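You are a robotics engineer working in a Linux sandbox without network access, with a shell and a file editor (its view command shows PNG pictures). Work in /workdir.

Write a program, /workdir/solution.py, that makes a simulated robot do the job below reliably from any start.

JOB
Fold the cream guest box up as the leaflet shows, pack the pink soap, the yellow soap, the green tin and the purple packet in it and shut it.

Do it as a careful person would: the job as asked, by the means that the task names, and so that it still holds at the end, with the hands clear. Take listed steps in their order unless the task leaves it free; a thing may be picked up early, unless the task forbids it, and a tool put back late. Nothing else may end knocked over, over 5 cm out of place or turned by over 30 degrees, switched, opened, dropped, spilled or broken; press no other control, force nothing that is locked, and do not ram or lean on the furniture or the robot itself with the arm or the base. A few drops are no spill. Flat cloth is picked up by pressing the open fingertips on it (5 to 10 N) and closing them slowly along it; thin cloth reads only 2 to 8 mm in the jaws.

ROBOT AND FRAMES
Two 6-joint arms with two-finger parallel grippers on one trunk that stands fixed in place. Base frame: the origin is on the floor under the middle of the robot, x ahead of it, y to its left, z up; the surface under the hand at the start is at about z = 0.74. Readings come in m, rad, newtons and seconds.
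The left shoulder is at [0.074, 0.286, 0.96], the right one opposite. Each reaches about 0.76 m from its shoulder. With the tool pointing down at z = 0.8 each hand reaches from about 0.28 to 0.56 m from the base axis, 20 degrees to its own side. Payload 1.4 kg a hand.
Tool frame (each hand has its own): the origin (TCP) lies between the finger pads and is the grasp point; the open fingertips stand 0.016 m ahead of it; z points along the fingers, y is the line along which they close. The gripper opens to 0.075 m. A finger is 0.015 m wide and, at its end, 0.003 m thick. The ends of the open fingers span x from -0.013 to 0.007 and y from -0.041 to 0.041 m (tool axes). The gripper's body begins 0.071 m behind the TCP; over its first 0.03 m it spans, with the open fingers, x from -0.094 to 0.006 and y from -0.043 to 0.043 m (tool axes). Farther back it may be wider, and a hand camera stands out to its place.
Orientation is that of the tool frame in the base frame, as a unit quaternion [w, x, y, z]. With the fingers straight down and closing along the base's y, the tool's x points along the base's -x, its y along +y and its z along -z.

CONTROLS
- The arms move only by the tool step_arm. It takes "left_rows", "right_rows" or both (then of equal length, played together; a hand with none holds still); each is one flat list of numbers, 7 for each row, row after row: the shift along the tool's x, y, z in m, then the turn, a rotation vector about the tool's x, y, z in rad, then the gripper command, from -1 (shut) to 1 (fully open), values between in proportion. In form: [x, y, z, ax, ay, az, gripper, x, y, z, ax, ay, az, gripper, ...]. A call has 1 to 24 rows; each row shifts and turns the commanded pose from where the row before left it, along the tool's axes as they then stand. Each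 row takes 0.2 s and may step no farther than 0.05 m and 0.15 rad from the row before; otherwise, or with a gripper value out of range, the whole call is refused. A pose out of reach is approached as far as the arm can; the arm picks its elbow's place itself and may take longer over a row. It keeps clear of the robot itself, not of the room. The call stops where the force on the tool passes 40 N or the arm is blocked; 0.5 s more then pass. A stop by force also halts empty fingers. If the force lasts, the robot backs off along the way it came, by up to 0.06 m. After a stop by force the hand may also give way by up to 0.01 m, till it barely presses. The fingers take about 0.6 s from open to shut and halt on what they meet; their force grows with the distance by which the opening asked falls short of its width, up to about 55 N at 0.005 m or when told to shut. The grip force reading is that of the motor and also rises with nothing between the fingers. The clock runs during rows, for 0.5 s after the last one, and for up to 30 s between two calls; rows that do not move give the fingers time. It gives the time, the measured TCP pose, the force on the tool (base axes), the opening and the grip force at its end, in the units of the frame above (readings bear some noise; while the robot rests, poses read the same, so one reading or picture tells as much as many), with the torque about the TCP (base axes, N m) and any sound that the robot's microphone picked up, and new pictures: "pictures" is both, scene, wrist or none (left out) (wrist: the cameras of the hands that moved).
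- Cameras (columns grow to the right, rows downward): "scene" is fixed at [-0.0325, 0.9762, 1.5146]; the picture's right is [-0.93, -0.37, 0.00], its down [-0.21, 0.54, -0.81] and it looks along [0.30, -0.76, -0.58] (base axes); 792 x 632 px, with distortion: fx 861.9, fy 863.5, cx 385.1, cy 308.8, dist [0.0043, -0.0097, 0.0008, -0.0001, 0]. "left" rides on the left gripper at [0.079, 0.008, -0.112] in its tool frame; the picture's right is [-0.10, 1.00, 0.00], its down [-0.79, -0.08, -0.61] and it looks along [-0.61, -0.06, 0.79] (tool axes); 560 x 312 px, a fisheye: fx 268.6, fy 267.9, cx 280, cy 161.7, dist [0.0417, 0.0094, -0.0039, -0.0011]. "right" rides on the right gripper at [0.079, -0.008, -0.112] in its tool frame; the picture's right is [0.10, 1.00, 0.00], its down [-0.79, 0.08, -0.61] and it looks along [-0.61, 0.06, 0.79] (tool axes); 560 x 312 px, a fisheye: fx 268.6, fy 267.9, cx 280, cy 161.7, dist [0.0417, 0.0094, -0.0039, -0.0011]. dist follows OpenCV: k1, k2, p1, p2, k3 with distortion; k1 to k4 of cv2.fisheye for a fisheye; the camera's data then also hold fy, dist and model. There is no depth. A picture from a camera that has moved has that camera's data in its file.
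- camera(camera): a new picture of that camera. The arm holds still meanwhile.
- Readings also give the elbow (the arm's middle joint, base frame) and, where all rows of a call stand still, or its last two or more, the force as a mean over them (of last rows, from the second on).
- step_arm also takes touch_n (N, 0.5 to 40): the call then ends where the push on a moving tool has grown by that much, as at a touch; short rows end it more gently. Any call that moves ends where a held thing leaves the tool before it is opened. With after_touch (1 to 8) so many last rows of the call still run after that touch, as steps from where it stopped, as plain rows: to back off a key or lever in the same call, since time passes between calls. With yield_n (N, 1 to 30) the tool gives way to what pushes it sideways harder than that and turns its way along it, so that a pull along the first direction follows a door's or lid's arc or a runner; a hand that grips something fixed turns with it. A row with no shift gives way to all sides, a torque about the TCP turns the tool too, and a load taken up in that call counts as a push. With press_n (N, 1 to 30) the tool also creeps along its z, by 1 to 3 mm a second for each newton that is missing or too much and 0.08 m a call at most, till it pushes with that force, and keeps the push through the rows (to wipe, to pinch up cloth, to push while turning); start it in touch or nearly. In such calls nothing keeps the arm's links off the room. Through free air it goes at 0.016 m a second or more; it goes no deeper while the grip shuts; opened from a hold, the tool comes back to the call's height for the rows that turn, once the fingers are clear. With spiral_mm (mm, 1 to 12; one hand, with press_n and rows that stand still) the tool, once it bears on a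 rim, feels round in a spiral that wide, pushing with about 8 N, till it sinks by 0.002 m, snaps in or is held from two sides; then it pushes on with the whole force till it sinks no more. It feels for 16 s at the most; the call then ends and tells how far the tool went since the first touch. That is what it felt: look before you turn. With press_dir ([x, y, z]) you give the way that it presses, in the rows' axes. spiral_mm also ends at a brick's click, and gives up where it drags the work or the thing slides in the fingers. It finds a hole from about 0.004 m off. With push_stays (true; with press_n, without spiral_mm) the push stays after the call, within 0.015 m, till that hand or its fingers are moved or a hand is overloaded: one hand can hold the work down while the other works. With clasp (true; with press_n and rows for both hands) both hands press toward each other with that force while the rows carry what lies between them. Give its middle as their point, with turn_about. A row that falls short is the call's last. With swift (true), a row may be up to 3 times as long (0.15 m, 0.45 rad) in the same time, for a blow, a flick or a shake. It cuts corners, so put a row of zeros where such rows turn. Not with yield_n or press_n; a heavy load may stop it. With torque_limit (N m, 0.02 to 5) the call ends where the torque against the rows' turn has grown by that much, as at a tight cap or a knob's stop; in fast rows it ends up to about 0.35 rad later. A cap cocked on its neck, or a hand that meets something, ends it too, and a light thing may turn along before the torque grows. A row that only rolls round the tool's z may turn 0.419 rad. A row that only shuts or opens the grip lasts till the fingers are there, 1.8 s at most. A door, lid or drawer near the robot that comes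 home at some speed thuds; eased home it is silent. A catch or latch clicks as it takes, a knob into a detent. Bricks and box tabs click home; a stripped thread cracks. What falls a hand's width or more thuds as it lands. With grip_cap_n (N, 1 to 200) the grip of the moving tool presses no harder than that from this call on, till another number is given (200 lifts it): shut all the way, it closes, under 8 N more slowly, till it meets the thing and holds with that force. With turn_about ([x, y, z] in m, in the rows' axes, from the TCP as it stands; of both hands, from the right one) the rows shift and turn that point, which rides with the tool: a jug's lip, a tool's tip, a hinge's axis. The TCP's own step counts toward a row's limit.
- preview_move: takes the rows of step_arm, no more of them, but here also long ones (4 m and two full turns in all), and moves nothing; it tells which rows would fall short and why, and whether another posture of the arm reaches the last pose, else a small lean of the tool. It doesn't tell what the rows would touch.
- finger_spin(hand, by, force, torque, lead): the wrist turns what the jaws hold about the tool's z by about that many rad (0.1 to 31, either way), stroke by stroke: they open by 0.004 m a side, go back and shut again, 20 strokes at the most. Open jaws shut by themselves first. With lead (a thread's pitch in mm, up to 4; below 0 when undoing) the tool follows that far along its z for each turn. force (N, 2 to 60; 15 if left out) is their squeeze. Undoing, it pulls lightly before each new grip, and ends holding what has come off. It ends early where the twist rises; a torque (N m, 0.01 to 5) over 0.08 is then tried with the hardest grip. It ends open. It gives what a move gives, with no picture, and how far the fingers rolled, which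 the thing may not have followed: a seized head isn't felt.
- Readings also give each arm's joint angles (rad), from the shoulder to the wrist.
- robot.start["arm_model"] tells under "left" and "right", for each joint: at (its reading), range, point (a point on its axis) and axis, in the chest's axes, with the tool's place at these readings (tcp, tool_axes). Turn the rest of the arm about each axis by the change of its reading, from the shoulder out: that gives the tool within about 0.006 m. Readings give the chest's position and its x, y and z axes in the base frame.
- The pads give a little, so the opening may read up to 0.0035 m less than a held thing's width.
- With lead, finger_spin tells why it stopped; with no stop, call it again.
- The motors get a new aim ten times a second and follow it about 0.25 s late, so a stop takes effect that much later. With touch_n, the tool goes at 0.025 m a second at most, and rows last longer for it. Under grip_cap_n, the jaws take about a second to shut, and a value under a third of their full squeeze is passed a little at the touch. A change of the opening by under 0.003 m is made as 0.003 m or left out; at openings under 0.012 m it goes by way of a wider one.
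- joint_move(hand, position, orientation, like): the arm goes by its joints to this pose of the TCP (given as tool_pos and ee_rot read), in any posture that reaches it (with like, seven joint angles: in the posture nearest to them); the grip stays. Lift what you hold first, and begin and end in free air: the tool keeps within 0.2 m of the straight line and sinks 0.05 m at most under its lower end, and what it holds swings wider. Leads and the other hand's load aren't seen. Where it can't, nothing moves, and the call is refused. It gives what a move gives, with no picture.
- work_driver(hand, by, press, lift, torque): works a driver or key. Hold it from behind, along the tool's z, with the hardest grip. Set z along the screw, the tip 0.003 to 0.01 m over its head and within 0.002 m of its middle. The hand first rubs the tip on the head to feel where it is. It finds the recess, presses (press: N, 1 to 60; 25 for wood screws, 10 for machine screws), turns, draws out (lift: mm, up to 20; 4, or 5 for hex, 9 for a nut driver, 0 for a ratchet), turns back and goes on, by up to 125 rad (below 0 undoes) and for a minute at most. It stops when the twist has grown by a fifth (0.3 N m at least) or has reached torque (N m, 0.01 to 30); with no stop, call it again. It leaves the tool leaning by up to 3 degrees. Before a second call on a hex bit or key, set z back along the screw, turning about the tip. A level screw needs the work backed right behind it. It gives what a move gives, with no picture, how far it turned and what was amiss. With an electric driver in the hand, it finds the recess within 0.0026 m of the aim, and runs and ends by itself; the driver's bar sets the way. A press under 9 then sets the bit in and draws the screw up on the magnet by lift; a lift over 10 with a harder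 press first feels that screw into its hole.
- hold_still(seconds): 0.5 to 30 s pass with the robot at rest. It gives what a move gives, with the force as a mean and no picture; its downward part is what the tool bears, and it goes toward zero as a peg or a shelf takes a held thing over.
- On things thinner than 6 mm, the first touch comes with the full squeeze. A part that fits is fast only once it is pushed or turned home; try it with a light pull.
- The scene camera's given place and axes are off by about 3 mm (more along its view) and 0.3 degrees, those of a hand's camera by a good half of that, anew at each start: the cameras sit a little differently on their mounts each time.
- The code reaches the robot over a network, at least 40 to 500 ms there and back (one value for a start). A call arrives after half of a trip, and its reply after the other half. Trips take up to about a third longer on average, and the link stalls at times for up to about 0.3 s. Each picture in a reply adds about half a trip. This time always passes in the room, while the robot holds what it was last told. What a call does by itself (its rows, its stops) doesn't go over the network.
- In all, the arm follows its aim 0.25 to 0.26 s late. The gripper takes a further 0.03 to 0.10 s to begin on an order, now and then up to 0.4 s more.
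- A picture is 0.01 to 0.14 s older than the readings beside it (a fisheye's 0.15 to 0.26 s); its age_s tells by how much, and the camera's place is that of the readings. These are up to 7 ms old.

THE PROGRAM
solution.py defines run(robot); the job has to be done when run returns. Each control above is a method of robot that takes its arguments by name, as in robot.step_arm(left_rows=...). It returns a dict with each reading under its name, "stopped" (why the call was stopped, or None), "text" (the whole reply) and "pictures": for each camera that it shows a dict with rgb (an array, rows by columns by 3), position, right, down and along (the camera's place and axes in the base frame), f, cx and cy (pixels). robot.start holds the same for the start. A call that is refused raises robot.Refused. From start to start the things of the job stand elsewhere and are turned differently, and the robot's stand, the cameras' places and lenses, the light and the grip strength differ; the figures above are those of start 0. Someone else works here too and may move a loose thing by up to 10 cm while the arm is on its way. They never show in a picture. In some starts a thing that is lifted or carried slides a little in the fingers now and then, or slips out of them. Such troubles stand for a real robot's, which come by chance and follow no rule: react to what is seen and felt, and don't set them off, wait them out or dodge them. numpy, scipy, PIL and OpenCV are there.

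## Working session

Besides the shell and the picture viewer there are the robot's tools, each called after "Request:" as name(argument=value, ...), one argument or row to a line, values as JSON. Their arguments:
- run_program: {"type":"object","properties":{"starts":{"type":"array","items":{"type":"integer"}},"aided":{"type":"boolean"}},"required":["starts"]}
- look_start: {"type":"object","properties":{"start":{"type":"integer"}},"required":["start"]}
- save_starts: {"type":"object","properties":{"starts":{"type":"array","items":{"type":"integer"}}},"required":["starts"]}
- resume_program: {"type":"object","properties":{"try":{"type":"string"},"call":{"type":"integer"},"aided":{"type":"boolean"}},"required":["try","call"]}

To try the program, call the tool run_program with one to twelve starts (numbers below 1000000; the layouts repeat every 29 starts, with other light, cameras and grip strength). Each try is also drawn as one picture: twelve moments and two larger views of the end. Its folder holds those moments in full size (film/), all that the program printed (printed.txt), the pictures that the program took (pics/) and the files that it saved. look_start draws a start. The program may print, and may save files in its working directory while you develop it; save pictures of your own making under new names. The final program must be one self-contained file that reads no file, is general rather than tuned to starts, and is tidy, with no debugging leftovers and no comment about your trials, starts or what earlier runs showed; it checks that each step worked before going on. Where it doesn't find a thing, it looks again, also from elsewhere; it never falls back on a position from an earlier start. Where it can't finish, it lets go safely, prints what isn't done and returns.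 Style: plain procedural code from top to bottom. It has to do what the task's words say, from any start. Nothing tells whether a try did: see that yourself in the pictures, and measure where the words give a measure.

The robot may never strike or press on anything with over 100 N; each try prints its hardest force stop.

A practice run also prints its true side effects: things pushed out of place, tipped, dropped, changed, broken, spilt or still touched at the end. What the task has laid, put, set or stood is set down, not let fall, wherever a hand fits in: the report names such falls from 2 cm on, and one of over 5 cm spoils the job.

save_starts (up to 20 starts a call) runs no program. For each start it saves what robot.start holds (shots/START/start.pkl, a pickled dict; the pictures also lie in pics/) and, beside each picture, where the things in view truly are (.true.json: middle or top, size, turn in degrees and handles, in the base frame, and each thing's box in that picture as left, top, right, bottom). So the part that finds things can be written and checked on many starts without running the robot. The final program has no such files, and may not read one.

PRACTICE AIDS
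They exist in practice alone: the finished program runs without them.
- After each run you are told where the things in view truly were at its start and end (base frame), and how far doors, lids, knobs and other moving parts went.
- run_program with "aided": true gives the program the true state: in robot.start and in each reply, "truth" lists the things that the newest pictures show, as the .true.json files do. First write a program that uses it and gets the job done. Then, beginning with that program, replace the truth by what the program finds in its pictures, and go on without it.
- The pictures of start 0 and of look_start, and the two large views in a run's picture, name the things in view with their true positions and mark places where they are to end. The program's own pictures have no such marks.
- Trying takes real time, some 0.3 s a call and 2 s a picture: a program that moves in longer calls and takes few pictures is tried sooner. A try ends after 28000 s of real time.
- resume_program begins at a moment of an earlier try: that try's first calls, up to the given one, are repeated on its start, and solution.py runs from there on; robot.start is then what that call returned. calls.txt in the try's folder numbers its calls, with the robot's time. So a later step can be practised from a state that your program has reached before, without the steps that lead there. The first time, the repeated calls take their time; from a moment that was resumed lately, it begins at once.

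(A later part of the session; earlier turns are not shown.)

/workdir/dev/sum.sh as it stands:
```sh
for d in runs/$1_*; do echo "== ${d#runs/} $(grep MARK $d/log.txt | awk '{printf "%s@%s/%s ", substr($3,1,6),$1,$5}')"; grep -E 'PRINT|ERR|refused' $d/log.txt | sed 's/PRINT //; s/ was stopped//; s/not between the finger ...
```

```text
truly, parts that move: cream guest box inner wall turns from 90 (shut) to 0 (open) degrees: 0 at the start, -1.2 to 105.1 on the way, 90.9 at the end; cream guest box wall top turns from 90 (shut) to 0 (open) degrees: -0 at the start, -0.1 to 98.4 on the way, 88.1 at the end; cream guest box front wall turns from 90 (shut) to 0 (open) degrees: -0 at the start, -2 to 89.6 on the way, 89.2 at the end; cream guest box left front ear turns from 90 (shut) to 0 (open) degrees: -0 at the start, -14.4 to 147.2 on the way, 89.5 at the end; cream guest box right front ear turns from 90 (shut) to 0 (open) degrees: -0 at the start, -15.9 to 147.2 on the way, 89.5 at the end; cream guest box left side turns from 90 (shut) to 0 (open) degrees: 0 at the start, 0 to 143 on the way, 88.8 at the end; cream guest box right side turns from 90 (shut) to 0 (open) degrees: 0 at the start, 0 to 143.4 on the way, 88.8 at the end; cream guest box back wall turns from 90 (shut) to 0 (open) degrees: -0 at the start, -0.2 to 0.6 on the way, -0.2 at the end

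start 171: the program ran to its end; ended at 1231 s after 776 calls; force stops 1, the hardest at 40 N; side effects: none; picture: runs/075_start171/film.png
truly, at the start (base frame, m): cream guest box middle [0.461, 0.06, 0.741], turned 4.0 degrees; pink soap middle [0.365, -0.309, 0.756], turned 40.0 degrees; cream guest box inside top [0.46, 0.061, 0.743], turned 4.0 degrees; yellow soap middle [0.429, -0.255, 0.756], turned 40.0 degrees; green tin middle [0.316, -0.251, 0.755], turned 40.0 degrees; purple packet middle [0.38, -0.197, 0.756], turned 40.0 degrees; cherry wood tray middle [0.372, -0.253, 0.746], turned 40.0 degrees; cream guest box left side middle [0.355, 0.053, 0.741], turned to 0.0 degrees (shut 90.0, open 0.0); cream guest box left back ear middle [0.349, 0.138, 0.741], turned to 0.0 degrees (shut 90.0, open 0.0); cream guest box left front ear middle [0.361, -0.035, 0.741], turned to -0.0 degrees (shut 90.0, open 0.0); cream guest box left lid wing middle [0.353, 0.223, 0.741], turned to 0.0 degrees (shut 90.0, open 0.0); cream guest box back wall middle [0.455, 0.146, 0.741], turned to -0.0 degrees (shut 90.0, open 0.0); cream guest box front wall middle [0.466, -0.026, 0.741], turned to -0.0 degrees (shut 90.0, open 0.0); cream guest box wall top middle [0.468, -0.049, 0.741], turned to -0.0 degrees (shut 90.0, open 0.0); cream guest box inner wall middle [0.469, -0.072, 0.741], turned to 0.0 degrees (shut 90.0, open 0.0); cream guest box lid middle [0.45, 0.227, 0.741], turned to 0.0 degrees (shut 90.0, open 0.0)
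truly, at the end (base frame, m): cream guest box middle [0.377, 0.089, 0.741], turned -3.0 degrees; cherry wood tray middle [0.372, -0.253, 0.746], turned 40.0 degrees; cream guest box left back ear middle [0.316, 0.156, 0.761], turned to 89.1 degrees (shut 90.0, open 0.0); cream guest box wall top middle [0.374, 0.026, 0.781], turned to 85.9 degrees (shut 90.0, open 0.0); cream guest box back wall middle [0.381, 0.157, 0.761], turned to 85.5 degrees (shut 90.0, open 0.0); cream guest box lid flap middle [0.374, 0.035, 0.79], turned to 89.6 degrees (shut 90.0, open 0.0); cream guest box left front ear middle [0.311, 0.029, 0.761], turned to 89.5 degrees (shut 90.0, open 0.0); cream guest box front wall middle [0.374, 0.022, 0.761], turned to 89.2 degrees (shut 90.0, open 0.0); cream guest box left lid wing middle [0.297, 0.097, 0.779], turned to 94.8 degrees (shut 90.0, open 0.0); cream guest box lid middle [0.378, 0.098, 0.793], turned to 83.0 degrees (shut 90.0, open 0.0); cream guest box left side middle [0.29, 0.094, 0.761], turned to 88.6 degrees (shut 90.0, open 0.0); cream guest box right side middle [0.464, 0.084, 0.761], turned to 88.6 degrees (shut 90.0, open 0.0)
truly, parts that move: cream guest box left side turns from 90 (shut) to 0 (open) degrees: 0 at the start, 0 to 141 on the way, 88.6 at the end; cream guest box left back ear turns from 90 (shut) to 0 (open) degrees: 0 at the start, -10.4 to 147.2 on the way, 89.1 at the end; cream guest box left front ear turns from 90 (shut) to 0 (open) degrees: -0 at the start, -10.1 to 146.7 on the way, 89.5 at the end; cream guest box left lid wing turns from 90 (shut) to 0 (open) degrees: 0 at the start, 0 to 159.8 on the way, 94.8 at the end; cream guest box back wall turns from 90 (shut) to 0 (open) degrees: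 -0 at the start, -0.3 to 90.7 on the way, 85.5 at the end; cream guest box front wall turns from 90 (shut) to 0 (open) degrees: -0 at the start, -3.5 to 90 on the way, 89.2 at the end; cream guest box wall top turns from 90 (shut) to 0 (open) degrees: -0 at the start, -0.1 to 96.6 on the way, 85.9 at the end; cream guest box inner wall turns from 90 (shut) to 0 (open) degrees: 0 at the start, -1.2 to 110.3 on the way, 93 at the end

start 172: the program ran to its end; ended at 1531 s after 825 calls; force stops 2, the hardest at 45 N; side effects: none; picture: runs/075_start172/film.png
truly, at the start (base frame, m): cream guest box middle [0.426, 0.121, 0.741], turned -33.0 degrees; pink soap middle [0.355, -0.293, 0.756], turned 27.0 degrees; cream guest box inside top [0.427, 0.123, 0.743], turned -33.0 degrees; yellow soap middle [0.43, -0.256, 0.756], turned 27.0 degrees; green tin middle [0.321, -0.225, 0.755], turned 27.0 degrees; purple packet middle [0.396, -0.188, 0.756], turned 27.0 degrees; cream guest box left front ear middle [0.289, 0.107, 0.741], turned to -0.0 degrees (shut 90.0, open 0.0); cream guest box inner wall middle [0.353, 0.011, 0.741], turned to 0.0 degrees (shut 90.0, open 0.0); cream guest box wall top middle [0.366, 0.03, 0.741], turned to -0.0 degrees (shut 90.0, open 0.0); cream guest box front wall middle [0.378, 0.049, 0.741], turned to -0.0 degrees (shut 90.0, open 0.0); cherry wood tray middle [0.376, -0.241, 0.746], turned 27.0 degrees; cream guest box left side middle [0.337, 0.18, 0.741], turned to 0.0 degrees (shut 90.0, open 0.0); cream guest box right front ear middle [0.466, -0.01, 0.741], turned to -0.0 degrees (shut 90.0, open 0.0); cream guest box left back ear middle [0.384, 0.251, 0.741], turned to 0.0 degrees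 (shut 90.0, open 0.0); cream guest box right side middle [0.514, 0.063, 0.741], turned to 0.0 degrees (shut 90.0, open 0.0); cream guest box back wall middle [0.473, 0.193, 0.741], turned to -0.0 degrees (shut 90.0, open 0.0)
truly, at the end (base frame, m): cream guest box middle [0.343, 0.088, 0.741], turned -5.0 degrees; cream guest box inside top [0.343, 0.09, 0.743], turned -5.0 degrees; cherry wood tray middle [0.376, -0.241, 0.746], turned 27.0 degrees; cream guest box wall top middle [0.337, 0.025, 0.781], turned to 83.8 degrees (shut 90.0, open 0.0); cream guest box left back ear middle [0.284, 0.157, 0.761], turned to 89.6 degrees (shut 90.0, open 0.0); cream guest box front wall middle [0.337, 0.021, 0.761], turned to 89.2 degrees (shut 90.0, open 0.0); cream guest box left front ear middle [0.275, 0.03, 0.761], turned to 89.5 degrees (shut 90.0, open 0.0); cream guest box inner wall middle [0.337, 0.028, 0.762], turned to 95.1 degrees (shut 90.0, open 0.0); cream guest box back wall middle [0.348, 0.155, 0.761], turned to 87.1 degrees (shut 90.0, open 0.0); cream guest box left lid wing middle [0.264, 0.1, 0.763], turned to 100.5 degrees (shut 90.0, open 0.0); cream guest box left side middle [0.256, 0.095, 0.761], turned to 89.7 degrees (shut 90.0, open 0.0); cream guest box lid middle [0.343, 0.095, 0.777], turned to 96.0 degrees (shut 90.0, open 0.0); cream guest box right side middle [0.429, 0.08, 0.761], turned to 89.7 degrees (shut 90.0, open 0.0)
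truly, parts that move: cream guest box left front ear turns from 90 (shut) to 0 (open) degrees: -0 at the start, -23.4 to 146.8 on the way, 89.5 at the end; cream guest box inner wall turns from 90 (shut) to 0 (open) degrees: 0 at the start, 0 to 110.8 on the way, 95.1 at the end; cream guest box wall top turns from 90 (shut) to 0 (open) degrees: -0 at the start, -0.1 to 98.2 on the way, 83.8 at the end; cream guest box front wall turns from 90 (shut) to 0 (open) degrees: -0 at the start, -1.6 to 90 on the way, 89.2 at the end; cream guest box left side turns from 90 (shut) to 0 (open) degrees: 0 at the start, 0 to 146.2 on the way, 89.7 at the end; cream guest box right front ear turns from 90 (shut) to 0 (open) degrees: -0 at the start, -27.8 to 146.6 on the way, 89.5 at the end; cream guest box left back ear turns from 90 (shut) to 0 (open) degrees: 0 at the start, -23.9 to 146.9 on the way, 89.6 at the end; cream guest box right side turns from 90 (shut) to 0 (open) degrees: 0 at the start, 0 to 148 on the way, 89.7 at the end

start 174: the program ran to its end; ended at 1188 s after 730 calls; force stops 0; side effects: none; picture: runs/075_start174/film.png
truly, at the start (base frame, m): cream guest box middle [0.377, 0.099, 0.741], turned -10.0 degrees; pink soap middle [0.31, -0.202, 0.756], turned -114.0 degrees; cream guest box inside top [0.377, 0.101, 0.743], turned -10.0 degrees; yellow soap middle [0.277, -0.279, 0.756], turned -114.0 degrees; green tin middle [0.38, -0.232, 0.755], turned -114.0 degrees; purple packet middle [0.346, -0.309, 0.756], turned -114.0 degrees; cream guest box left front ear middle [0.257, 0.032, 0.741], turned to -0.0 degrees (shut 90.0, open 0.0); cream guest box left side middle [0.272, 0.118, 0.741], turned to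 0.0 degrees (shut 90.0, open 0.0); cream guest box front wall middle [0.362, 0.014, 0.741], turned to -0.0 degrees (shut 90.0, open 0.0); cream guest box wall top middle [0.358, -0.008, 0.741], turned to -0.0 degrees (shut 90.0, open 0.0); cream guest box inner wall middle [0.354, -0.03, 0.741], turned to 0.0 degrees (shut 90.0, open 0.0); cream guest box left back ear middle [0.287, 0.202, 0.741], turned to 0.0 degrees (shut 90.0, open 0.0); cherry wood tray middle [0.328, -0.256, 0.746], turned -114.0 degrees; cream guest box back wall middle [0.392, 0.184, 0.741], turned to -0.0 degrees (shut 90.0, open 0.0); cream guest box right front ear middle [0.466, -0.005, 0.741], turned to -0.0 degrees (shut 90.0, open 0.0); cream guest box right side middle [0.481, 0.081, 0.741], turned to 0.0 degrees (shut 90.0, open 0.0)
truly, at the end (base frame, m): cream guest box middle [0.37, 0.091, 0.741], turned -6.0 degrees; cream guest box inside top [0.37, 0.093, 0.743], turned -6.0 degrees; cherry wood tray middle [0.328, -0.256, 0.746], turned -114.0 degrees; cream guest box wall top middle [0.363, 0.028, 0.781], turned to 89.6 degrees (shut 90.0, open 0.0); cream guest box front wall middle [0.363, 0.024, 0.761], turned to 89.2 degrees (shut 90.0, open 0.0); cream guest box left front ear middle [0.301, 0.034, 0.761], turned to 89.5 degrees (shut 90.0, open 0.0); cream guest box inner wall middle [0.364, 0.032, 0.761], turned to 89.4 degrees (shut 90.0, open 0.0); cream guest box back wall middle [0.377, 0.158, 0.761], turned to 87.0 degrees (shut 90.0, open 0.0); cream guest box left lid wing middle [0.289, 0.105, 0.763], turned to 90.1 degrees (shut 90.0, open 0.0); cream guest box left side middle [0.284, 0.1, 0.761], turned to 89.7 degrees (shut 90.0, open 0.0); cream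 guest box lid middle [0.37, 0.098, 0.777], turned to 96.0 degrees (shut 90.0, open 0.0); cream guest box right side middle [0.456, 0.082, 0.761], turned to 89.7 degrees (shut 90.0, open 0.0)
truly, parts that move: cream guest box left front ear turns from 90 (shut) to 0 (open) degrees: -0 at the start, -22 to 146.5 on the way, 89.5 at the end; cream guest box left side turns from 90 (shut) to 0 (open) degrees: 0 at the start, 0 to 145.8 on the way, 89.7 at the end; cream guest box front wall turns from 90 (shut) to 0 (open) degrees: -0 at the start, -1.7 to 90.6 on the way, 89.2 at the end; cream guest box wall top turns from 90 (shut) to 0 (open) degrees: -0 at the start, -0.2 to 98 on the way, 89.6 at the end; cream guest box inner wall turns from 90 (shut) to 0 (open) degrees: 0 at the start, -0.1 to 110.2 on the way, 89.4 at the end; cream guest box left back ear turns from 90 (shut) to 0 (open) degrees: 0 at the start, -22.5 to 146.6 on the way, 89.4 at the end; cream guest box back wall turns from 90 (shut) to 0 (open) degrees: -0 at the start, -0.2 to 90.6 on the way, 87 at the end; cream guest box right front ear turns from 90 (shut) to 0 (open) degrees: -0 at the start, -21.7 to 146.5 on the way, 89.5 at the end

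start 175: the program ran to its end; ended at 1224 s after 729 calls; force stops 3, the hardest at 48 N; side effects: none; picture: runs/075_start175/film.png
truly, at the start (base frame, m): cream guest box middle [0.446, 0.125, 0.741], turned 13.0 degrees; pink soap middle [0.408, -0.189, 0.756], turned -116.0 degrees; cream guest box inside top [0.446, 0.127, 0.743], turned 13.0 degrees; yellow soap middle [0.37, -0.264, 0.756], turned -116.0 degrees; green tin middle [0.476, -0.223, 0.755], turned -116.0 degrees; purple packet middle [0.438, -0.298, 0.756], turned -116.0 degrees; cream guest box left side middle [0.343, 0.101, 0.741], turned to 0.0 degrees (shut 90.0, open 0.0); cream guest box left front ear middle [0.363, 0.016, 0.741], turned to -0.0 degrees (shut 90.0, open 0.0); cream guest box left back ear middle [0.324, 0.185, 0.741], turned to 0.0 degrees (shut 90.0, open 0.0); cream guest box front wall middle [0.465, 0.041, 0.741], turned to -0.0 degrees (shut 90.0, open 0.0); cream guest box wall top middle [0.471, 0.019, 0.741], turned to -0.0 degrees (shut 90.0, open 0.0); cream guest box back wall middle [0.426, 0.209, 0.741], turned to -0.0 degrees (shut 90.0, open 0.0); cream guest box inner wall middle [0.476, -0.003, 0.741], turned to 0.0 degrees (shut 90.0, open 0.0); cherry wood tray middle [0.423, -0.243, 0.746], turned -116.0 degrees; cream guest box left lid wing middle [0.314, 0.269, 0.741], turned to 0.0 degrees (shut 90.0, open 0.0); cream guest box lid middle [0.408, 0.288, 0.741], turned to 0.0 degrees (shut 90.0, open 0.0)
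truly, at the end (base frame, m): cream guest box middle [0.379, 0.076, 0.741], turned -4.0 degrees; cream guest box inside top [0.379, 0.078, 0.743], turned -4.0 degrees; cherry wood tray middle [0.423, -0.243, 0.746], turned -116.0 degrees; cream guest box wall top middle [0.374, 0.013, 0.781], turned to 83.5 degrees (shut 90.0, open 0.0); cream guest box front wall middle [0.374, 0.009, 0.761], turned to 89.3 degrees (shut 90.0, open 0.0); cream guest box left front ear middle [0.312, 0.018, 0.761], turned to 89.5 degrees (shut 90.0, open 0.0); cream guest box inner wall middle [0.374, 0.016, 0.762], turned to 95.5 degrees (shut 90.0, open 0.0); cream guest box back wall middle [0.384, 0.144, 0.761], turned to 87.0 degrees (shut 90.0, open 0.0); cream guest box left lid wing middle [0.298, 0.088, 0.763], turned to 90.3 degrees (shut 90.0, open 0.0); cream guest box left side middle [0.293, 0.083, 0.761], turned to 89.7 degrees (shut 90.0, open 0.0); cream guest box lid middle [0.379, 0.083, 0.777], turned to 96.0 degrees (shut 90.0, open 0.0); cream guest box right side middle [0.465, 0.069, 0.761], turned to 89.7 degrees (shut 90.0, open 0.0)
truly, parts that move: cream guest box left side turns from 90 (shut) to 0 (open) degrees: 0 at the start, 0 to 142.3 on the way, 89.7 at the end; cream guest box left front ear turns from 90 (shut) to 0 (open) degrees: -0 at the start, -12.9 to 147.3 on the way, 89.5 at the end; cream guest box left back ear turns from 90 (shut) to 0 (open) degrees: 0 at the start, -13.2 to 146.2 on the way, 89.6 at the end; cream guest box front wall turns from 90 (shut) to 0 (open) degrees: -0 at the start, -2.4 to 90.5 on the way, 89.3 at the end; cream guest box wall top turns from 90 (shut) to 0 (open) degrees: -0 at the start, -0.2 to 97.8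 on the way, 83.5 at the end; cream guest box back wall turns from 90 (shut) to 0 (open) degrees: -0 at the start, -1.1 to 90.7 on the way, 87 at the end; cream guest box inner wall turns from 90 (shut) to 0 (open) degrees: 0 at the start, -1 to 109.7 on the way, 95.5 at the end; cream guest box left lid wing turns from 90 (shut) to 0 (open) degrees: 0 at the start, 0 to 161.1 on the way, 90.3 at the end

start 176: the program ran to its end; ended at 1389 s after 796 calls; force stops 0; side effects: none; picture: runs/075_start176/film.png
truly, at the start (base frame, m): cream guest box middle [0.524, 0.194, 0.741], turned -13.0 degrees; pink soap middle [0.401, -0.181, 0.756], turned -3.0 degrees; cream guest box inside top [0.525, 0.195, 0.743], turned -13.0 degrees; yellow soap middle [0.485, -0.185, 0.756], turned -3.0 degrees; green tin middle [0.404, -0.106, 0.755], turned -3.0 degrees; purple packet middle [0.488, -0.109, 0.756], turned -3.0 degrees; cream guest box left front ear middle [0.402, 0.131, 0.741], turned to -0.0 degrees (shut 90.0, open 0.0); muddy handkerchief middle [0.147, -0.582, 0.761], its own corners [[0.267, -0.502, 0.761], [0.074, -0.462, 0.761], [0.033, -0.657, 0.761], [0.226, -0.697, 0.761]], 100% lying open; cream guest box left side middle [0.421, 0.217, 0.741], turned to 0.0 degrees (shut 90.0, open 0.0); damp guest towel middle [0.502, -0.622, 0.775], its own corners [[0.593, -0.591, 0.763], [0.494, -0.536, 0.763], [0.344, -0.714, 0.763], [0.599, -0.728, 0.764]], 49% lying open; cream guest box inner wall middle [0.496, 0.065, 0.741], turned to 0.0 degrees (shut 90.0, open 0.0); cream guest box wall top middle [0.501, 0.087, 0.741], turned to -0.0 degrees (shut 90.0, open 0.0); cream guest box front wall middle [0.506, 0.109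, 0.741], turned to -0.0 degrees (shut 90.0, open 0.0); cream guest box left back ear middle [0.44, 0.3, 0.741], turned to 0.0 degrees (shut 90.0, open 0.0); cherry wood tray middle [0.444, -0.145, 0.746], turned -3.0 degrees; cream guest box back wall middle [0.543, 0.278, 0.741], turned to -0.0 degrees (shut 90.0, open 0.0)
truly, at the end (base frame, m): cream guest box middle [0.384, 0.086, 0.741], turned 2.0 degrees; cream guest box inside top [0.383, 0.088, 0.743], turned 2.0 degrees; cherry wood tray middle [0.444, -0.145, 0.746], turned -3.0 degrees; cream guest box left front ear middle [0.324, 0.02, 0.761], turned to 89.5 degrees (shut 90.0, open 0.0); cream guest box wall top middle [0.386, 0.022, 0.781], turned to 86.9 degrees (shut 90.0, open 0.0); cream guest box front wall middle [0.386, 0.019, 0.761], turned to 89.2 degrees (shut 90.0, open 0.0); cream guest box back wall middle [0.381, 0.153, 0.761], turned to 87.1 degrees (shut 90.0, open 0.0); cream guest box inner wall middle [0.386, 0.026, 0.762], turned to 92.1 degrees (shut 90.0, open 0.0); cream guest box left lid wing middle [0.304, 0.088, 0.763], turned to 102.3 degrees (shut 90.0, open 0.0); cream guest box left side middle [0.297, 0.083, 0.761], turned to 89.7 degrees (shut 90.0, open 0.0); cream guest box lid middle [0.383, 0.093, 0.777], turned to 95.9 degrees (shut 90.0, open 0.0); muddy handkerchief middle [0.147, -0.582, 0.761], its own corners [[0.267, -0.502, 0.761], [0.074, -0.462, 0.761], [0.033, -0.657, 0.761], [0.226, -0.697, 0.761]], 100% lying open; cream guest box right side middle [0.47, 0.089, 0.761], turned to 89.7 degrees (shut 90.0, open 0.0); damp guest towel middle [0.502, -0.622, 0.775], its own corners [[0.593, -0.591, 0.763], [0.494, -0.536, 0.763], [0.344, -0.714, 0.763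], [0.599, -0.728, 0.764]], 49% lying open
truly, parts that move: cream guest box left front ear turns from 90 (shut) to 0 (open) degrees: -0 at the start, -24.2 to 146.7 on the way, 89.5 at the end; cream guest box left side turns from 90 (shut) to 0 (open) degrees: 0 at the start, 0 to 146.5 on the way, 89.7 at the end; cream guest box inner wall turns from 90 (shut) to 0 (open) degrees: 0 at the start, -2 to 102.6 on the way, 92.1 at the end; cream guest box wall top turns from 90 (shut) to 0 (open) degrees: -0 at the start, -0.1 to 98 on the way, 86.9 at the end; cream guest box front wall turns from 90 (shut) to 0 (open) degrees: -0 at the start, -2.2 to 89.7 on the way, 89.2 at the end; cream guest box left back ear turns from 90 (shut) to 0 (open) degrees: 0 at the start, -24.7 to 146.8 on the way, 89.5 at the end; cream guest box back wall turns from 90 (shut) to 0 (open) degrees: -0 at the start, -0.2 to 90.7 on the way, 87.1 at the end; cream guest box left lid wing turns from 90 (shut) to 0 (open) degrees: 0 at the start, 0 to 171.7 on the way, 102.3 at the end

start 177: the program ran to its end; ended at 1330 s after 737 calls; force stops 0; side effects: none; picture: runs/075_start177/film.png
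truly, at the start (base frame, m): cream guest box middle [0.477, 0.217, 0.741], turned 34.0 degrees; pink soap middle [0.35, -0.181, 0.756], turned -13.0 degrees; cream guest box inside top [0.476, 0.219, 0.743], turned 34.0 degrees; yellow soap middle [0.432, -0.199, 0.756], turned -13.0 degrees; green tin middle [0.367, -0.106, 0.755], turned -13.0 degrees; purple packet middle [0.448, -0.125, 0.756], turned -13.0 degrees; cherry wood tray middle [0.399, -0.153, 0.746], turned -13.0 degrees; cream guest box left side middle [0.39, 0.157, 0.741], turned to 0.0 degrees (shut 90.0, open 0.0); cream guest box left back ear middle [0.342, 0.228, 0.741], turned to 0.0 degrees (shut 90.0, open 0.0); cream guest box left front ear middle [0.439, 0.085, 0.741], turned to -0.0 degrees (shut 90.0, open 0.0); cream guest box left lid wing middle [0.302, 0.303, 0.741], turned to 0.0 degrees (shut 90.0, open 0.0); cream guest box back wall middle [0.429, 0.288, 0.741], turned to -0.0 degrees (shut 90.0, open 0.0); cream guest box front wall middle [0.526, 0.146, 0.741], turned to -0.0 degrees (shut 90.0, open 0.0); cream guest box wall top middle [0.539, 0.127, 0.741], turned to -0.0 degrees (shut 90.0, open 0.0); cream guest box lid middle [0.383, 0.355, 0.741], turned to -0.0 degrees (shut 90.0, open 0.0); cream guest box inner wall middle [0.551, 0.108, 0.741], turned to 0.0 degrees (shut 90.0, open 0.0)
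truly, at the end (base frame, m): cream guest box middle [0.376, 0.094, 0.741], turned -2.0 degrees; cream guest box inside top [0.376, 0.096, 0.743], turned -2.0 degrees; cherry wood tray middle [0.399, -0.153, 0.746], turned -13.0 degrees; cream guest box wall top middle [0.374, 0.03, 0.781], turned to 87.6 degrees (shut 90.0, open 0.0); cream guest box left front ear middle [0.312, 0.032, 0.761], turned to 89.5 degrees (shut 90.0, open 0.0); cream guest box front wall middle [0.374, 0.027, 0.761], turned to 89.2 degrees (shut 90.0, open 0.0); cream guest box inner wall middle [0.375, 0.034, 0.762], turned to 91.4 degrees (shut 90.0, open 0.0); cream guest box back wall middle [0.378, 0.162, 0.761], turned to 87.0 degrees (shut 90.0, open 0.0); cream guest box left lid wing middle [0.297, 0.102, 0.763], turned to 97.8 degrees (shut 90.0, open 0.0); cream guest box left side middle [0.29, 0.097, 0.761], turned to 89.7 degrees (shut 90.0, open 0.0); cream guest box lid middle [0.377, 0.101, 0.777], turned to 96.0 degrees (shut 90.0, open 0.0); muddy handkerchief middle [0.148, -0.582, 0.761], its own corners [[0.267, -0.502, 0.761], [0.074, -0.462, 0.761], [0.033, -0.657, 0.761], [0.226, -0.696, 0.761]], 100% lying open; cream guest box right side middle [0.463, 0.091, 0.761], turned to 89.7 degrees (shut 90.0, open 0.0)
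truly, parts that move: cream guest box left side turns from 90 (shut) to 0 (open) degrees: 0 at the start, 0 to 141 on the way, 89.7 at the end; cream guest box left back ear turns from 90 (shut) to 0 (open) degrees: 0 at the start, -10.5 to 146.5 on the way, 89.5 at the end; cream guest box left front ear turns from 90 (shut) to 0 (open) degrees: -0 at the start, -10.2 to 146.9 on the way, 89.5 at the end; cream guest box left lid wing turns from 90 (shut) to 0 (open) degrees: 0 at the start, 0 to 164.5 on the way, 97.8 at the end; cream guest box back wall turns from 90 (shut) to 0 (open) degrees: -0 at the start, -0.2 to 90.7 on the way, 87 at the end; cream guest box front wall turns from 90 (shut) to 0 (open) degrees: -0 at the start, -2.1 to 91 on the way, 89.2 at the end; cream guest box wall top turns from 90 (shut) to 0 (open) degrees: -0 at the start, -0.2 to 98.6 on the way, 87.6 at the end; cream guest box lid turns from 90 (shut) to 0 (open) degrees: -0 at the start, -0.6 to 96 on the way, 96 at the end

start 178: the program ran to its end; ended at 1380 s after 781 calls; force stops 0; side effects: none; picture: runs/075_start178/film.png
truly, at the start (base frame, m): cream guest box middle [0.478, 0.199, 0.741], turned -18.0 degrees; pink soap middle [0.398, -0.18, 0.756], turned 12.0 degrees; cream guest box inside top [0.479, 0.201, 0.743], turned -18.0 degrees; yellow soap middle [0.48, -0.163, 0.756], turned 12.0 degrees; green tin middle [0.383, -0.105, 0.755], turned 12.0 degrees; purple packet middle [0.465, -0.088, 0.756], turned 12.0 degrees; cream guest box left front ear middle [0.351, 0.148, 0.741], turned to -0.0 degrees (shut 90.0, open 0.0); cream guest box left side middle [0.377, 0.232, 0.741], turned to 0.0 degrees (shut 90.0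, open 0.0); damp guest towel middle [0.502, -0.622, 0.775], its own corners [[0.593, -0.591, 0.763], [0.494, -0.536, 0.763], [0.344, -0.714, 0.763], [0.599, -0.728, 0.764]], 49% lying open; cream guest box front wall middle [0.452, 0.117, 0.741], turned to -0.0 degrees (shut 90.0, open 0.0); cream guest box left back ear middle [0.404, 0.313, 0.741], turned to 0.0 degrees (shut 90.0, open 0.0); cream guest box wall top middle [0.445, 0.095, 0.741], turned to -0.0 degrees (shut 90.0, open 0.0); muddy handkerchief middle [0.147, -0.582, 0.761], its own corners [[0.267, -0.502, 0.761], [0.074, -0.462, 0.761], [0.033, -0.657, 0.761], [0.226, -0.697, 0.761]], 100% lying open; cream guest box inner wall middle [0.438, 0.074, 0.741], turned to 0.0 degrees (shut 90.0, open 0.0); cream guest box back wall middle [0.505, 0.281, 0.741], turned to -0.0 degrees (shut 90.0, open 0.0); cream guest box left lid wing middle [0.439, 0.39, 0.741], turned to 0.0 degrees (shut 90.0, open 0.0)
truly, at the end (base frame, m): cream guest box middle [0.386, 0.14, 0.742], turned -1.0 degrees; pink soap middle [0.398, -0.18, 0.756], turned 12.0 degrees; cream guest box inside top [0.386, 0.142, 0.743], turned -1.0 degrees; yellow soap middle [0.48, -0.163, 0.756], turned 12.0 degrees; green tin middle [0.383, -0.105, 0.755], turned 12.0 degrees; purple packet middle [0.465, -0.088, 0.756], turned 12.0 degrees; cream guest box left lid wing middle [0.308, 0.311, 0.756], turned to 94.5 degrees (shut 90.0, open 0.0); cream guest box lid flap middle [0.39, 0.384, 0.742], turned to 0.1 degrees (shut 90.0, open 0.0); cream guest box lid middle [0.389, 0.307, 0.742], turned to 0.1 degrees (shut 90.0, open 0.0); cherry wood tray middle [0.432, -0.134, 0.746], turned 12.0 degrees; cream guest box left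 back ear middle [0.323, 0.205, 0.761], turned to 87.3 degrees (shut 90.0, open 0.0); cream guest box back wall middle [0.388, 0.226, 0.742], turned to -0.1 degrees (shut 90.0, open 0.0); cream guest box right lid wing middle [0.485, 0.308, 0.742], turned to 0.2 degrees (shut 90.0, open 0.0); cream guest box right back ear middle [0.452, 0.203, 0.761], turned to 87.1 degrees (shut 90.0, open 0.0); cream guest box left side middle [0.299, 0.141, 0.761], turned to 88.9 degrees (shut 90.0, open 0.0); cream guest box right side middle [0.473, 0.139, 0.761], turned to 88.9 degrees (shut 90.0, open 0.0)
truly, parts that move: cream guest box left front ear turns from 90 (shut) to 0 (open) degrees: -0 at the start, -15 to 146.8 on the way, 89.5 at the end; cream guest box left side turns from 90 (shut) to 0 (open) degrees: 0 at the start, 0 to 143.3 on the way, 88.9 at the end; cream guest box front wall turns from 90 (shut) to 0 (open) degrees: -0 at the start, -2.2 to 90.7 on the way, 89.2 at the end; cream guest box left back ear turns from 90 (shut) to 0 (open) degrees: 0 at the start, -16.2 to 146.9 on the way, 87.3 at the end; cream guest box wall top turns from 90 (shut) to 0 (open) degrees: -0 at the start, -0.1 to 98.5 on the way, 89.6 at the end; cream guest box inner wall turns from 90 (shut) to 0 (open) degrees: 0 at the start, -4.4 to 103 on the way, 89.3 at the end; cream guest box back wall turns from 90 (shut) to 0 (open) degrees: -0 at the start, -0.2 to 0.4 on the way, -0.1 at the end; cream guest box left lid wing turns from 90 (shut) to 0 (open) degrees: 0 at the start, 0 to 160.9 on the way, 94.5 at the end

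start 179: the program ran to its end; ended at 1333 s after 805 calls; force stops 0; side effects: none; picture: runs/075_start179/film.png
truly, at the start (base frame, m): cream guest box middle [0.485, 0.198, 0.741], turned -7.0 degrees; pink soap middle [0.438, -0.264, 0.756], turned 48.0 degrees; cream guest box inside top [0.485, 0.199, 0.743], turned -7.0 degrees; yellow soap middle [0.494, -0.202, 0.756], turned 48.0 degrees; green tin middle [0.381, -0.213, 0.755], turned 48.0 degrees; purple packet middle [0.438, -0.151, 0.756], turned 48.0 degrees; cream guest box left front ear middle [0.368, 0.124, 0.741], turned to -0.0 degrees (shut 90.0, open 0.0); cherry wood tray middle [0.438, -0.208, 0.746], turned 48.0 degrees; cream guest box left side middle [0.379, 0.211, 0.741], turned to 0.0 degrees (shut 90.0, open 0.0); cream guest box wall top middle [0.471, 0.089, 0.741], turned to -0.0 degrees (shut 90.0, open 0.0); cream guest box inner wall middle [0.468, 0.067, 0.741], turned to 0.0 degrees (shut 90.0, open 0.0); cream guest box front wall middle [0.474, 0.112, 0.741], turned to -0.0 degrees (shut 90.0, open 0.0); cream guest box left back ear middle [0.39, 0.296, 0.741], turned to 0.0 degrees (shut 90.0, open 0.0); cream guest box back wall middle [0.495, 0.283, 0.741], turned to -0.0 degrees (shut 90.0, open 0.0); cream guest box right front ear middle [0.579, 0.098, 0.741], turned to -0.0 degrees (shut 90.0, open 0.0); cream guest box right side middle [0.59, 0.184, 0.741], turned to 0.0 degrees (shut 90.0, open 0.0)
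truly, at the end (base frame, m): cream guest box middle [0.388, 0.102, 0.741], turned -2.0 degrees; cream guest box inside top [0.388, 0.104, 0.743], turned -2.0 degrees; cherry wood tray middle [0.438, -0.208, 0.746], turned 48.0 degrees; cream guest box wall top middle [0.385, 0.039, 0.781], turned to 86.3 degrees (shut 90.0, open 0.0); cream guest box back wall middle [0.39, 0.17, 0.761], turned to 87.0 degrees (shut 90.0, open 0.0); cream guest box left front ear middle [0.323, 0.041, 0.761], turned to 89.5 degrees (shut 90.0, open 0.0); cream guest box front wall middle [0.385, 0.036, 0.761], turned to 89.2 degrees (shut 90.0, open 0.0); cream guest box inner wall middle [0.386, 0.043, 0.762], turned to 92.7 degrees (shut 90.0, open 0.0); cream guest box left lid wing middle [0.308, 0.11, 0.763], turned to 97.8 degrees (shut 90.0, open 0.0); cream guest box left side middle [0.301, 0.105, 0.761], turned to 89.7 degrees (shut 90.0, open 0.0); cream guest box lid middle [0.388, 0.109, 0.777], turned to 96.0 degrees (shut 90.0, open 0.0); muddy handkerchief middle [0.147, -0.582, 0.761], its own corners [[0.267, -0.502, 0.761], [0.074, -0.462, 0.761], [0.033, -0.657, 0.761], [0.226, -0.697, 0.761]], 100% lying open; cream guest box right lid wing middle [0.47, 0.105, 0.763], turned to 90.5 degrees (shut 90.0, open 0.0); cream guest box right side middle [0.474, 0.099, 0.761], turned to 89.7 degrees (shut 90.0, open 0.0)
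truly, parts that move: cream guest box left front ear turns from 90 (shut) to 0 (open) degrees: -0 at the start, -5.9 to 147 on the way, 89.5 at the end; cream guest box left side turns from 90 (shut) to 0 (open) degrees: 0 at the start, 0 to 138.6 on the way, 89.7 at the end; cream guest box wall top turns from 90 (shut) to 0 (open) degrees: -0 at the start, -0.2 to 98.2 on the way, 86.3 at the end; cream guest box inner wall turns from 90 (shut) to 0 (open) degrees: 0 at the start, 0 to 109.8 on the way, 92.7 at the end; cream guest box front wall turns from 90 (shut) to 0 (open) degrees: -0 at the start, -2.2 to 90.5 on the way, 89.2 at the end; cream guest box left back ear turns from 90 (shut) to 0 (open) degrees: 0 at the start, -6.1 to 146.2 on the way, 89.5 at the end; cream guest box back wall turns from 90 (shut) to 0 (open) degrees: -0 at the start, -0.2 to 90.7 on the way, 87 at the end; cream guest box right front ear turns from 90 (shut) to 0 (open) degrees: -0 at the start, -31 to 147 on the way, 89.5 at the end

start 180: the program ran to its end; ended at 1510 s after 795 calls; force stops 0; side effects: none; picture: runs/075_start180/film.png
truly, at the start (base frame, m): cream guest box middle [0.41, 0.105, 0.741], turned 7.0 degrees; pink soap middle [0.299, -0.165, 0.756], turned -81.0 degrees; cream guest box inside top [0.409, 0.107, 0.743], turned 7.0 degrees; yellow soap middle [0.313, -0.248, 0.756], turned -81.0 degrees; green tin middle [0.374, -0.153, 0.755], turned -81.0 degrees; purple packet middle [0.388, -0.236, 0.756], turned -81.0 degrees; cream guest box left side middle [0.304, 0.093, 0.741], turned to 0.0 degrees (shut 90.0, open 0.0); cream guest box left front ear middle [0.315, 0.006, 0.741], turned to -0.0 degrees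 (shut 90.0, open 0.0); cherry wood tray middle [0.343, -0.2, 0.746], turned -81.0 degrees; cream guest box left back ear middle [0.294, 0.178, 0.741], turned to 0.0 degrees (shut 90.0, open 0.0); cream guest box front wall middle [0.42, 0.02, 0.741], turned to -0.0 degrees (shut 90.0, open 0.0); cream guest box wall top middle [0.422, -0.003, 0.741], turned to -0.0 degrees (shut 90.0, open 0.0); cream guest box inner wall middle [0.425, -0.025, 0.741], turned to 0.0 degrees (shut 90.0, open 0.0); cream guest box back wall middle [0.399, 0.191, 0.741], turned to -0.0 degrees (shut 90.0, open 0.0); cream guest box left lid wing middle [0.294, 0.262, 0.741], turned to 0.0 degrees (shut 90.0, open 0.0); cream guest box lid middle [0.39, 0.271, 0.741], turned to 0.0 degrees (shut 90.0, open 0.0)
truly, at the end (base frame, m): cream guest box middle [0.37, 0.094, 0.741], turned -2.0 degrees; cherry wood tray middle [0.343, -0.2, 0.746], turned -81.0 degrees; cream guest box left back ear middle [0.307, 0.16, 0.761], turned to 89.0 degrees (shut 90.0, open 0.0); cream guest box wall top middle [0.368, 0.031, 0.781], turned to 82.5 degrees (shut 90.0, open 0.0); cream guest box back wall middle [0.371, 0.163, 0.761], turned to 85.4 degrees (shut 90.0, open 0.0); cream guest box left front ear middle [0.305, 0.033, 0.762], turned to 89.5 degrees (shut 90.0, open 0.0); cream guest box lid flap middle [0.368, 0.041, 0.792], turned to 89.4 degrees (shut 90.0, open 0.0); cream guest box front wall middle [0.368, 0.028, 0.761], turned to 89.2 degrees (shut 90.0, open 0.0); cream guest box left lid wing middle [0.288, 0.101, 0.78], turned to 92.3 degrees (shut 90.0, open 0.0); cream guest box lid middle [0.37, 0.104, 0.794], turned to 82.3 degrees (shut 90.0, open 0.0); cream guest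 box left side middle [0.283, 0.097, 0.761], turned to 88.4 degrees (shut 90.0, open 0.0); cream guest box right side middle [0.457, 0.092, 0.761], turned to 88.4 degrees (shut 90.0, open 0.0)
truly, parts that move: cream guest box left side turns from 90 (shut) to 0 (open) degrees: 0 at the start, 0 to 144.2 on the way, 88.4 at the end; cream guest box left front ear turns from 90 (shut) to 0 (open) degrees: -0 at the start, -18.1 to 146.8 on the way, 89.5 at the end; cream guest box left back ear turns from 90 (shut) to 0 (open) degrees: 0 at the start, -18.5 to 147 on the way, 89 at the end; cream guest box front wall turns from 90 (shut) to 0 (open) degrees: -0 at the start, -2 to 90 on the way, 89.2 at the end; cream guest box wall top turns from 90 (shut) to 0 (open) degrees: -0 at the start, -0.1 to 97.4 on the way, 82.5 at the end; cream guest box inner wall turns from 90 (shut) to 0 (open) degrees: 0 at the start, -1.1 to 110.7 on the way, 96.3 at the end; cream guest box back wall turns from 90 (shut) to 0 (open) degrees: -0 at the start, -0.2 to 90.7 on the way, 85.4 at the end; cream guest box left lid wing turns from 90 (shut) to 0 (open) degrees: 0 at the start, 0 to 165.7 on the way, 92.3 at the end
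```

```bash
cd /workdir; sh dev/sum.sh 075 170 14
```

```text
== 075_start154 fold_s@180/127 fold_s@251/169 fold_e@362/245 fold_e@433/274 fold_f@512/308 lock_f@586/359 fold_w@639/397 fold_w@722/454 fold_l@805/513 pack_t@898/566 shut_l@1078/681 tuck_f@1098/689 
      1 1146 the box is folded, packed and shut
== 075_start167 fold_s@226/122 fold_s@313/165 fold_e@437/231 fold_e@514/255 fold_f@607/289 lock_f@698/338 lock_f@758/368 fold_w@834/408 fold_w@984/487 fold_l@1094/546 pack_t@1209/599 shut_l@1486/731 tuck_f@1509/739 
      1 1323 pack: the yellow soap has been moved
      1 1566 the box is folded, packed and shut
== 075_start170 fold_s@185/125 fold_s@262/168 fold_e@452/299 fold_e@518/323 fold_f@598/357 lock_f@690/419 lock_f@740/450 fold_w@806/493 fold_w@1033/650 fold_w@1390/918 
      2 329 turn_up: the right side is nbf
      1 734 lock_front: stopped in row 2 (left hand): the force on the tool passed its limit at 40 N (the readings are from after the stop)
      7 917 overbend: the left lid wing is nbf
      1 1014 fold_wing is begun again: the left lid wing does not stay upright
     10 1053 turn_up: the left lid wing is nbf
      1 1282 turn_up: stopped in row 4 (left hand): the force on the tool passed its limit at 40 N (the readings are from after the stop)
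      2 1334 turn_up: the left lid wing is nbf
      1 1370 fold_wing is begun again: the left lid wing did not come up
      8 1411 turn_up: the left lid wing is nbf
      1 1668 not done: shutting it (the left lid wing did not come up)
== 075_start171 fold_s@176/127 fold_s@243/169 fold_e@342/238 fold_e@408/262 fold_f@486/296 lock_f@558/346 fold_w@625/393 fold_w@720/462 fold_l@830/533 pack_t@920/585 shut_l@1114/709 tuck_f@1133/717 tuck_f@1189/753 
      1 659 turn_up: stopped in row 3 (left hand): the force on the tool passed its limit at 40 N (the readings are from after the stop)
      1 954 pack: the pink soap has been moved
      1 1012 pack: the yellow soap is nbf
      1 1157 shutting: the lid flap does not go in
      1 1207 shutting: the lid is not where its flap can be tucked in
      1 1221 the box is folded, packed and shut
== 075_start172 fold_s@202/122 fold_s@317/177 fold_e@450/256 fold_e@522/280 fold_f@610/315 lock_f@692/363 fold_w@762/405 fold_w@1025/565 fold_l@1121/624 pack_t@1226/676 shut_l@1445/789 tuck_f@1466/797 
      2 807 turn_up: the left lid wing is nbf
      1 924 turn_up: stopped in row 2 (left hand): the force on the tool passed its limit at 45 N (the readings are from after the stop)
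      1 945 turn_up: stopped in row 2 (left hand): the force on the tool passed its limit at 42 N (the readings are from after the stop)
      1 1519 the box is folded, packed and shut
== 075_start174 fold_s@176/119 fold_s@249/163 fold_e@350/232 fold_e@417/256 fold_f@496/290 lock_f@568/340 lock_f@615/369 fold_w@678/409 fold_w@762/467 fold_l@846/526 pack_t@937/579 shut_l@1108/693 tuck_f@1128/702 
      1 1177 the box is folded, packed and shut
== 075_start175 fold_s@156/107 fold_s@225/150 fold_e@358/231 fold_e@424/255 fold_f@503/289 lock_f@576/339 fold_f@623/368 lock_f@632/375 fold_w@688/412 fold_w@775/472 fold_l@855/527 pack_t@947/579 shut_l@1146/693 tuck_f@1165/701 
      1 596 lock_front: stopped in row 2 (left hand): the force on the tool passed its limit at 40 N (the readings are from after the stop)
      1 604 fold_front is begun again: stopped in row 2 (left hand): the force on the tool passed its limit at 48 N (the readings are from after the stop)
      1 674 lock_front: stopped in row 2 (right hand): the force on the tool passed its limit at 44 N (the readings are from after the stop)
      1 1213 the box is folded, packed and shut
== 075_start176 fold_s@245/151 fold_s@317/193 fold_e@461/288 fold_e@531/312 fold_f@612/346 lock_f@689/396 fold_w@756/439 fold_w@914/529 fold_l@1002/586 pack_t@1100/639 shut_l@1309/759 tuck_f@1329/767 
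      1 369 turn_up: the right side is nbf
      1 1176    !! refused joint_move it found no way there; nothing moved
      1 1379 the box is folded, packed and shut
== 075_start177 fold_s@173/105 fold_s@250/147 fold_e@363/216 fold_e@434/240 fold_f@520/274 lock_f@622/337 fold_w@683/375 fold_w@820/453 fold_l@916/512 pack_t@1016/564 shut_l@1245/701 tuck_f@1266/709 
      1 1075 pack: the pink soap is nbf
      1 1126 pack: the yellow soap has been moved
      1 1318 the box is folded, packed and shut
== 075_start178 fold_s@205/121 fold_s@287/164 fold_e@446/259 fold_e@519/283 fold_f@607/317 lock_f@692/366 fold_w@753/401 fold_w@1026/563 fold_w@1203/672 
      1 344 turn_up: the right side is nbf
      7 882 overbend: the left lid wing is nbf
      1 1005 fold_wing is begun again: the left lid wing does not stay upright
      8 1051 overbend: the left lid wing is nbf
      1 1181 fold_wing is begun again: the left lid wing does not stay upright
      8 1228 overbend: the left lid wing is nbf
      1 1358 not done: shutting it (the left lid wing does not stay upright)
== 075_start179 fold_s@214/146 fold_s@290/190 fold_e@440/281 fold_e@507/305 fold_f@592/344 lock_f@666/395 lock_f@717/428 fold_w@776/465 fold_w@904/544 fold_l@989/602 pack_t@1083/655 shut_l@1254/768 tuck_f@1274/777 
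      1 171 turn_up: the left side is nbf
      1 1323 the box is folded, packed and shut
== 075_start180 fold_s@208/123 fold_s@289/166 fold_e@405/233 fold_e@494/267 fold_f@583/301 lock_f@668/350 lock_f@730/383 fold_w@792/418 fold_w@895/477 fold_l@994/536 pack_t@1106/586 shut_l@1329/705 tuck_f@1350/713 tuck_f@1422/749 tuck_f@1476/777 
      1 1385 shutting: the lid flap does not go in
      2 1438 shutting: the lid is not where its flap can be tucked in
      1 1497 the box is folded, packed and shut
```

```bash
cd /workdir && cat src/85_shut.py src/90_run.py
```

```text
# ---------------------------------------------------------------------------------- shutting

TUCK_TOTAL = 155    # of back wall and lid: the flap's edge then hangs just over the front wall
LOWERED_LID = {'back wall': 90.0, 'lid': 68.5, 'lid flap': 54.0}
SHUT_LID = {'back wall': 87.0, 'lid': 96.0, 'lid flap': 84.0}
RELEASED_LID = {'back wall': 52.0, 'lid': 50.0, 'lid flap': 50.0}


def pushing_lid(wall, total, force, extra=NO_PUSH):
    """The left fingertip on the lid's back, or the finger against its top edge while it leans back."""
    p = on_lid(wall, total, 65, -HALF)
    p[1] = max(p[1], on_lid(wall, total, 124.5)[1]) + 1
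    return to(p, attitude(0, min(25, 27 - 0.6 * (total - TUCK_TOTAL)), 90), 74, lid_push(total, force) + extra)


def lower_lid():
    """Push the lid over from behind, while the right hand backs the box up at its front wall."""
    def pushed(total):
        share = min(1, (total - start) / 45)
        force = share if total - lid < 90 else 2.6
        return pushing_lid(min(90, total - lid - 4 * share), total, force, (0, 0, -0.3 * force))

    lid, start = box.folds['lid'], min(lid_total(), 130)
    arms['right'].finger = 0
    rise('right', 75)
    travel('right', (0, -95, 60), from_front(38), 0)
    move('right', to((0, -78, 32)), WAIT, to((0, -69, 32)), WAIT, speed=10)
    arms['left'].finger = -LID_FLAP.outer_finger
    first = pushed(start)
    top = on_lid(start - lid, start, 150)[2] + 20
    rise('left', top)
    travel('left', (0, first['p'][1] + 50, top), first['R'], 74)
    move('left', to(first['p'] + [0, 40, 0]))
    move('left', first, speed=12)
    way = [pushed(total) for total in np.linspace(start, 137, 11)[1:]]
    backing = [to(push=-point['push'] * [0, 1, 0]) for point in way]
    move_together({'left': way + [WAIT], 'right': backing + [WAIT]}, speed=10)
    move_together({'left': [pushing_lid(90, TUCK_TOTAL, 2.6), WAIT], 'right': [to(push=(0, 1, 0)), WAIT]}, speed=6)
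    if measured_tip('left')[2] > 79:
        raise InterruptedError('a wing does not go in')
    box.folds.update(LOWERED_LID)
    move('right', to(push=NO_PUSH), to((0, -125, 45)))


def tuck_flap():
    """Bend the springy flap in with the right fingertips, and lower it behind the front wall with the lid."""
    def bending(total, fold, force, off=0):
        along, out = (np.r_[0, cos_sin(total + fold - turn)] for turn in (0, 90))
        p = on_lid(wall, total, 123.1) + 22 * along + (HALF + off) * out
        return to(p + [0, -2, -0.6], from_front(17, 8), 0, (0, force, 0))

    def together(sink, total, fold, force):
        backing = pushing_lid(90, TUCK_TOTAL + sink, 2.6, (0, -0.75 * force, -0.1 * force))
        move_together({'left': [backing, WAIT], 'right': [bending(total, fold, force), WAIT]}, speed=5)
        if measured_tip('right')[1] > -36:
            raise InterruptedError('the fingers slid off the lid flap')

    look_from('right', *FRONT_VIEW, lid_states((85, 91), (54, 84)), any_fold('lid flap', 20, 100))
    move('left', pushing_lid(90, TUCK_TOTAL, 2.6), WAIT, speed=6)
    wall, start, fold = np.clip(box.folds['back wall'], 86, 91), lid_total(), box.folds['lid flap']
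    height = measured_tip('left')[2]
    if not 150 < start < 166:
        raise InterruptedError('the lid is not where its flap can be tucked in')
    travel('right', bending(start, fold, 0, 35)['p'], from_front(17, 8), 0)
    move('right', bending(start, fold, 0, 8), WAIT, speed=15)
    move('right', bending(start, fold, 0), WAIT, speed=4)
    together(0, (start + 165) / 2, (fold + 104) / 2, 2)
    for force in (4.5, 5.5, 6):
        for sink, total in ((0, 164), (7, 167), (13, 171)):
            together(sink, total, 104, force)
        if start + (height - measured_tip('left')[2]) / 1.1 > 168 and measured_tip('right')[2] < 50:
            break
    else:
        raise InterruptedError('the lid flap does not go in')
    move_together({'left': [pushing_lid(90, TUCK_TOTAL + 15, 2.6, (0, 0, -2)), WAIT],
                   'right': [to(push=NO_PUSH), to(aimed_tip('right')[0] + [0, -7, 20]), to((0, -95, 70))]}, speed=10)


def press_lid_home():
    move('left', pushing_lid(90, 183, 7), WAIT, speed=5)
    hold_still(15)
    box.folds.update(SHUT_LID)


def release_lid():
    move_together({'left': [to(push=NO_PUSH)], 'right': [to(push=NO_PUSH), to((0, -110, 70))]}, speed=12)
    move('left', to((0, max(135, measured_tip('left')[1]), 160)), speed=15)
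    hold_still(4)


def shut_lid():
    states = [{**state, 'lid flap': 85.0 if sum(state.values()) > 165 else 45.0}
              for state in lid_states((42, 63), (14, 70)) + lid_states((82, 90), (60, 99))]
    for _ in range(3):
        if off_place() > 70:
            bring_to_work_place(30)
        try:
            lower_lid()
            tuck_flap()
            press_lid_home()
        except (InterruptedError, RuntimeError) as reason:
            print(f'shutting was stopped: {reason}')
            box.folds.update(RELEASED_LID)
        release_lid()
        look_from('right', *FRONT_VIEW, states)
        if lid_total() > 174:
            return
    raise RuntimeError('the lid does not stay shut')


# ---------------------------------------------------------------------------------- the job

def clear_hands():
    for hand in HANDS:
        try:
            if arms[hand].pinning:
                unpin(hand)
            elif arms[hand].push.any() or arms[hand].squeeze or aimed_tip(hand)[0][2] < 50:
                let_go(hand)
            (x, y, _), R = aimed_tip(hand)
            if can_hold(hand, (x, y, 170), R, box.pose):
                rise(hand, 170)
            step_aside(hand)
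        except (InterruptedError, job.robot.Refused) as reason:
            print(f'the {hand} hand could not be taken aside: {reason}')


def attempt(stage, *details):
    """Carry out a stage of the job; if it fails, get both hands clear and take it up again."""
    for _ in range(2):
        try:
            return stage(*details)
        except (RuntimeError, InterruptedError) as reason:
            print(f'{stage.__name__} is begun again: {reason}')
            clear_hands()
    return stage(*details)


def fold_box():
    first = attempt(place_blank)
    attempt(stand_up, first)
    signs = sorted(SIDE, key=lambda sign: sign * first.hinge[0], reverse=True)
    for sign in signs:
        attempt(fold_side, sign)
    for sign in signs[::-1]:
        attempt(fold_ears, sign)
    attempt(fold_front)
    for sign in SIDE:
        attempt(fold_wing, sign)
    attempt(fold_lid)


def pack_things():
    attempt(draw_box_nearer, room.work_place)
    for name in THINGS:
        attempt(pack_thing, name)


def run(robot):
    set_up(robot)
    to_do = ['folding the box', 'packing it', 'shutting it']
    try:
        fold_box()
        to_do.pop(0)
        pack_things()
        to_do.pop(0)
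        attempt(shut_lid)
        print('the box is folded, packed and shut')
    except (RuntimeError, InterruptedError, robot.Refused) as reason:
        print(f'not done: {", ".join(to_do)} ({reason})')
    clear_hands()
```

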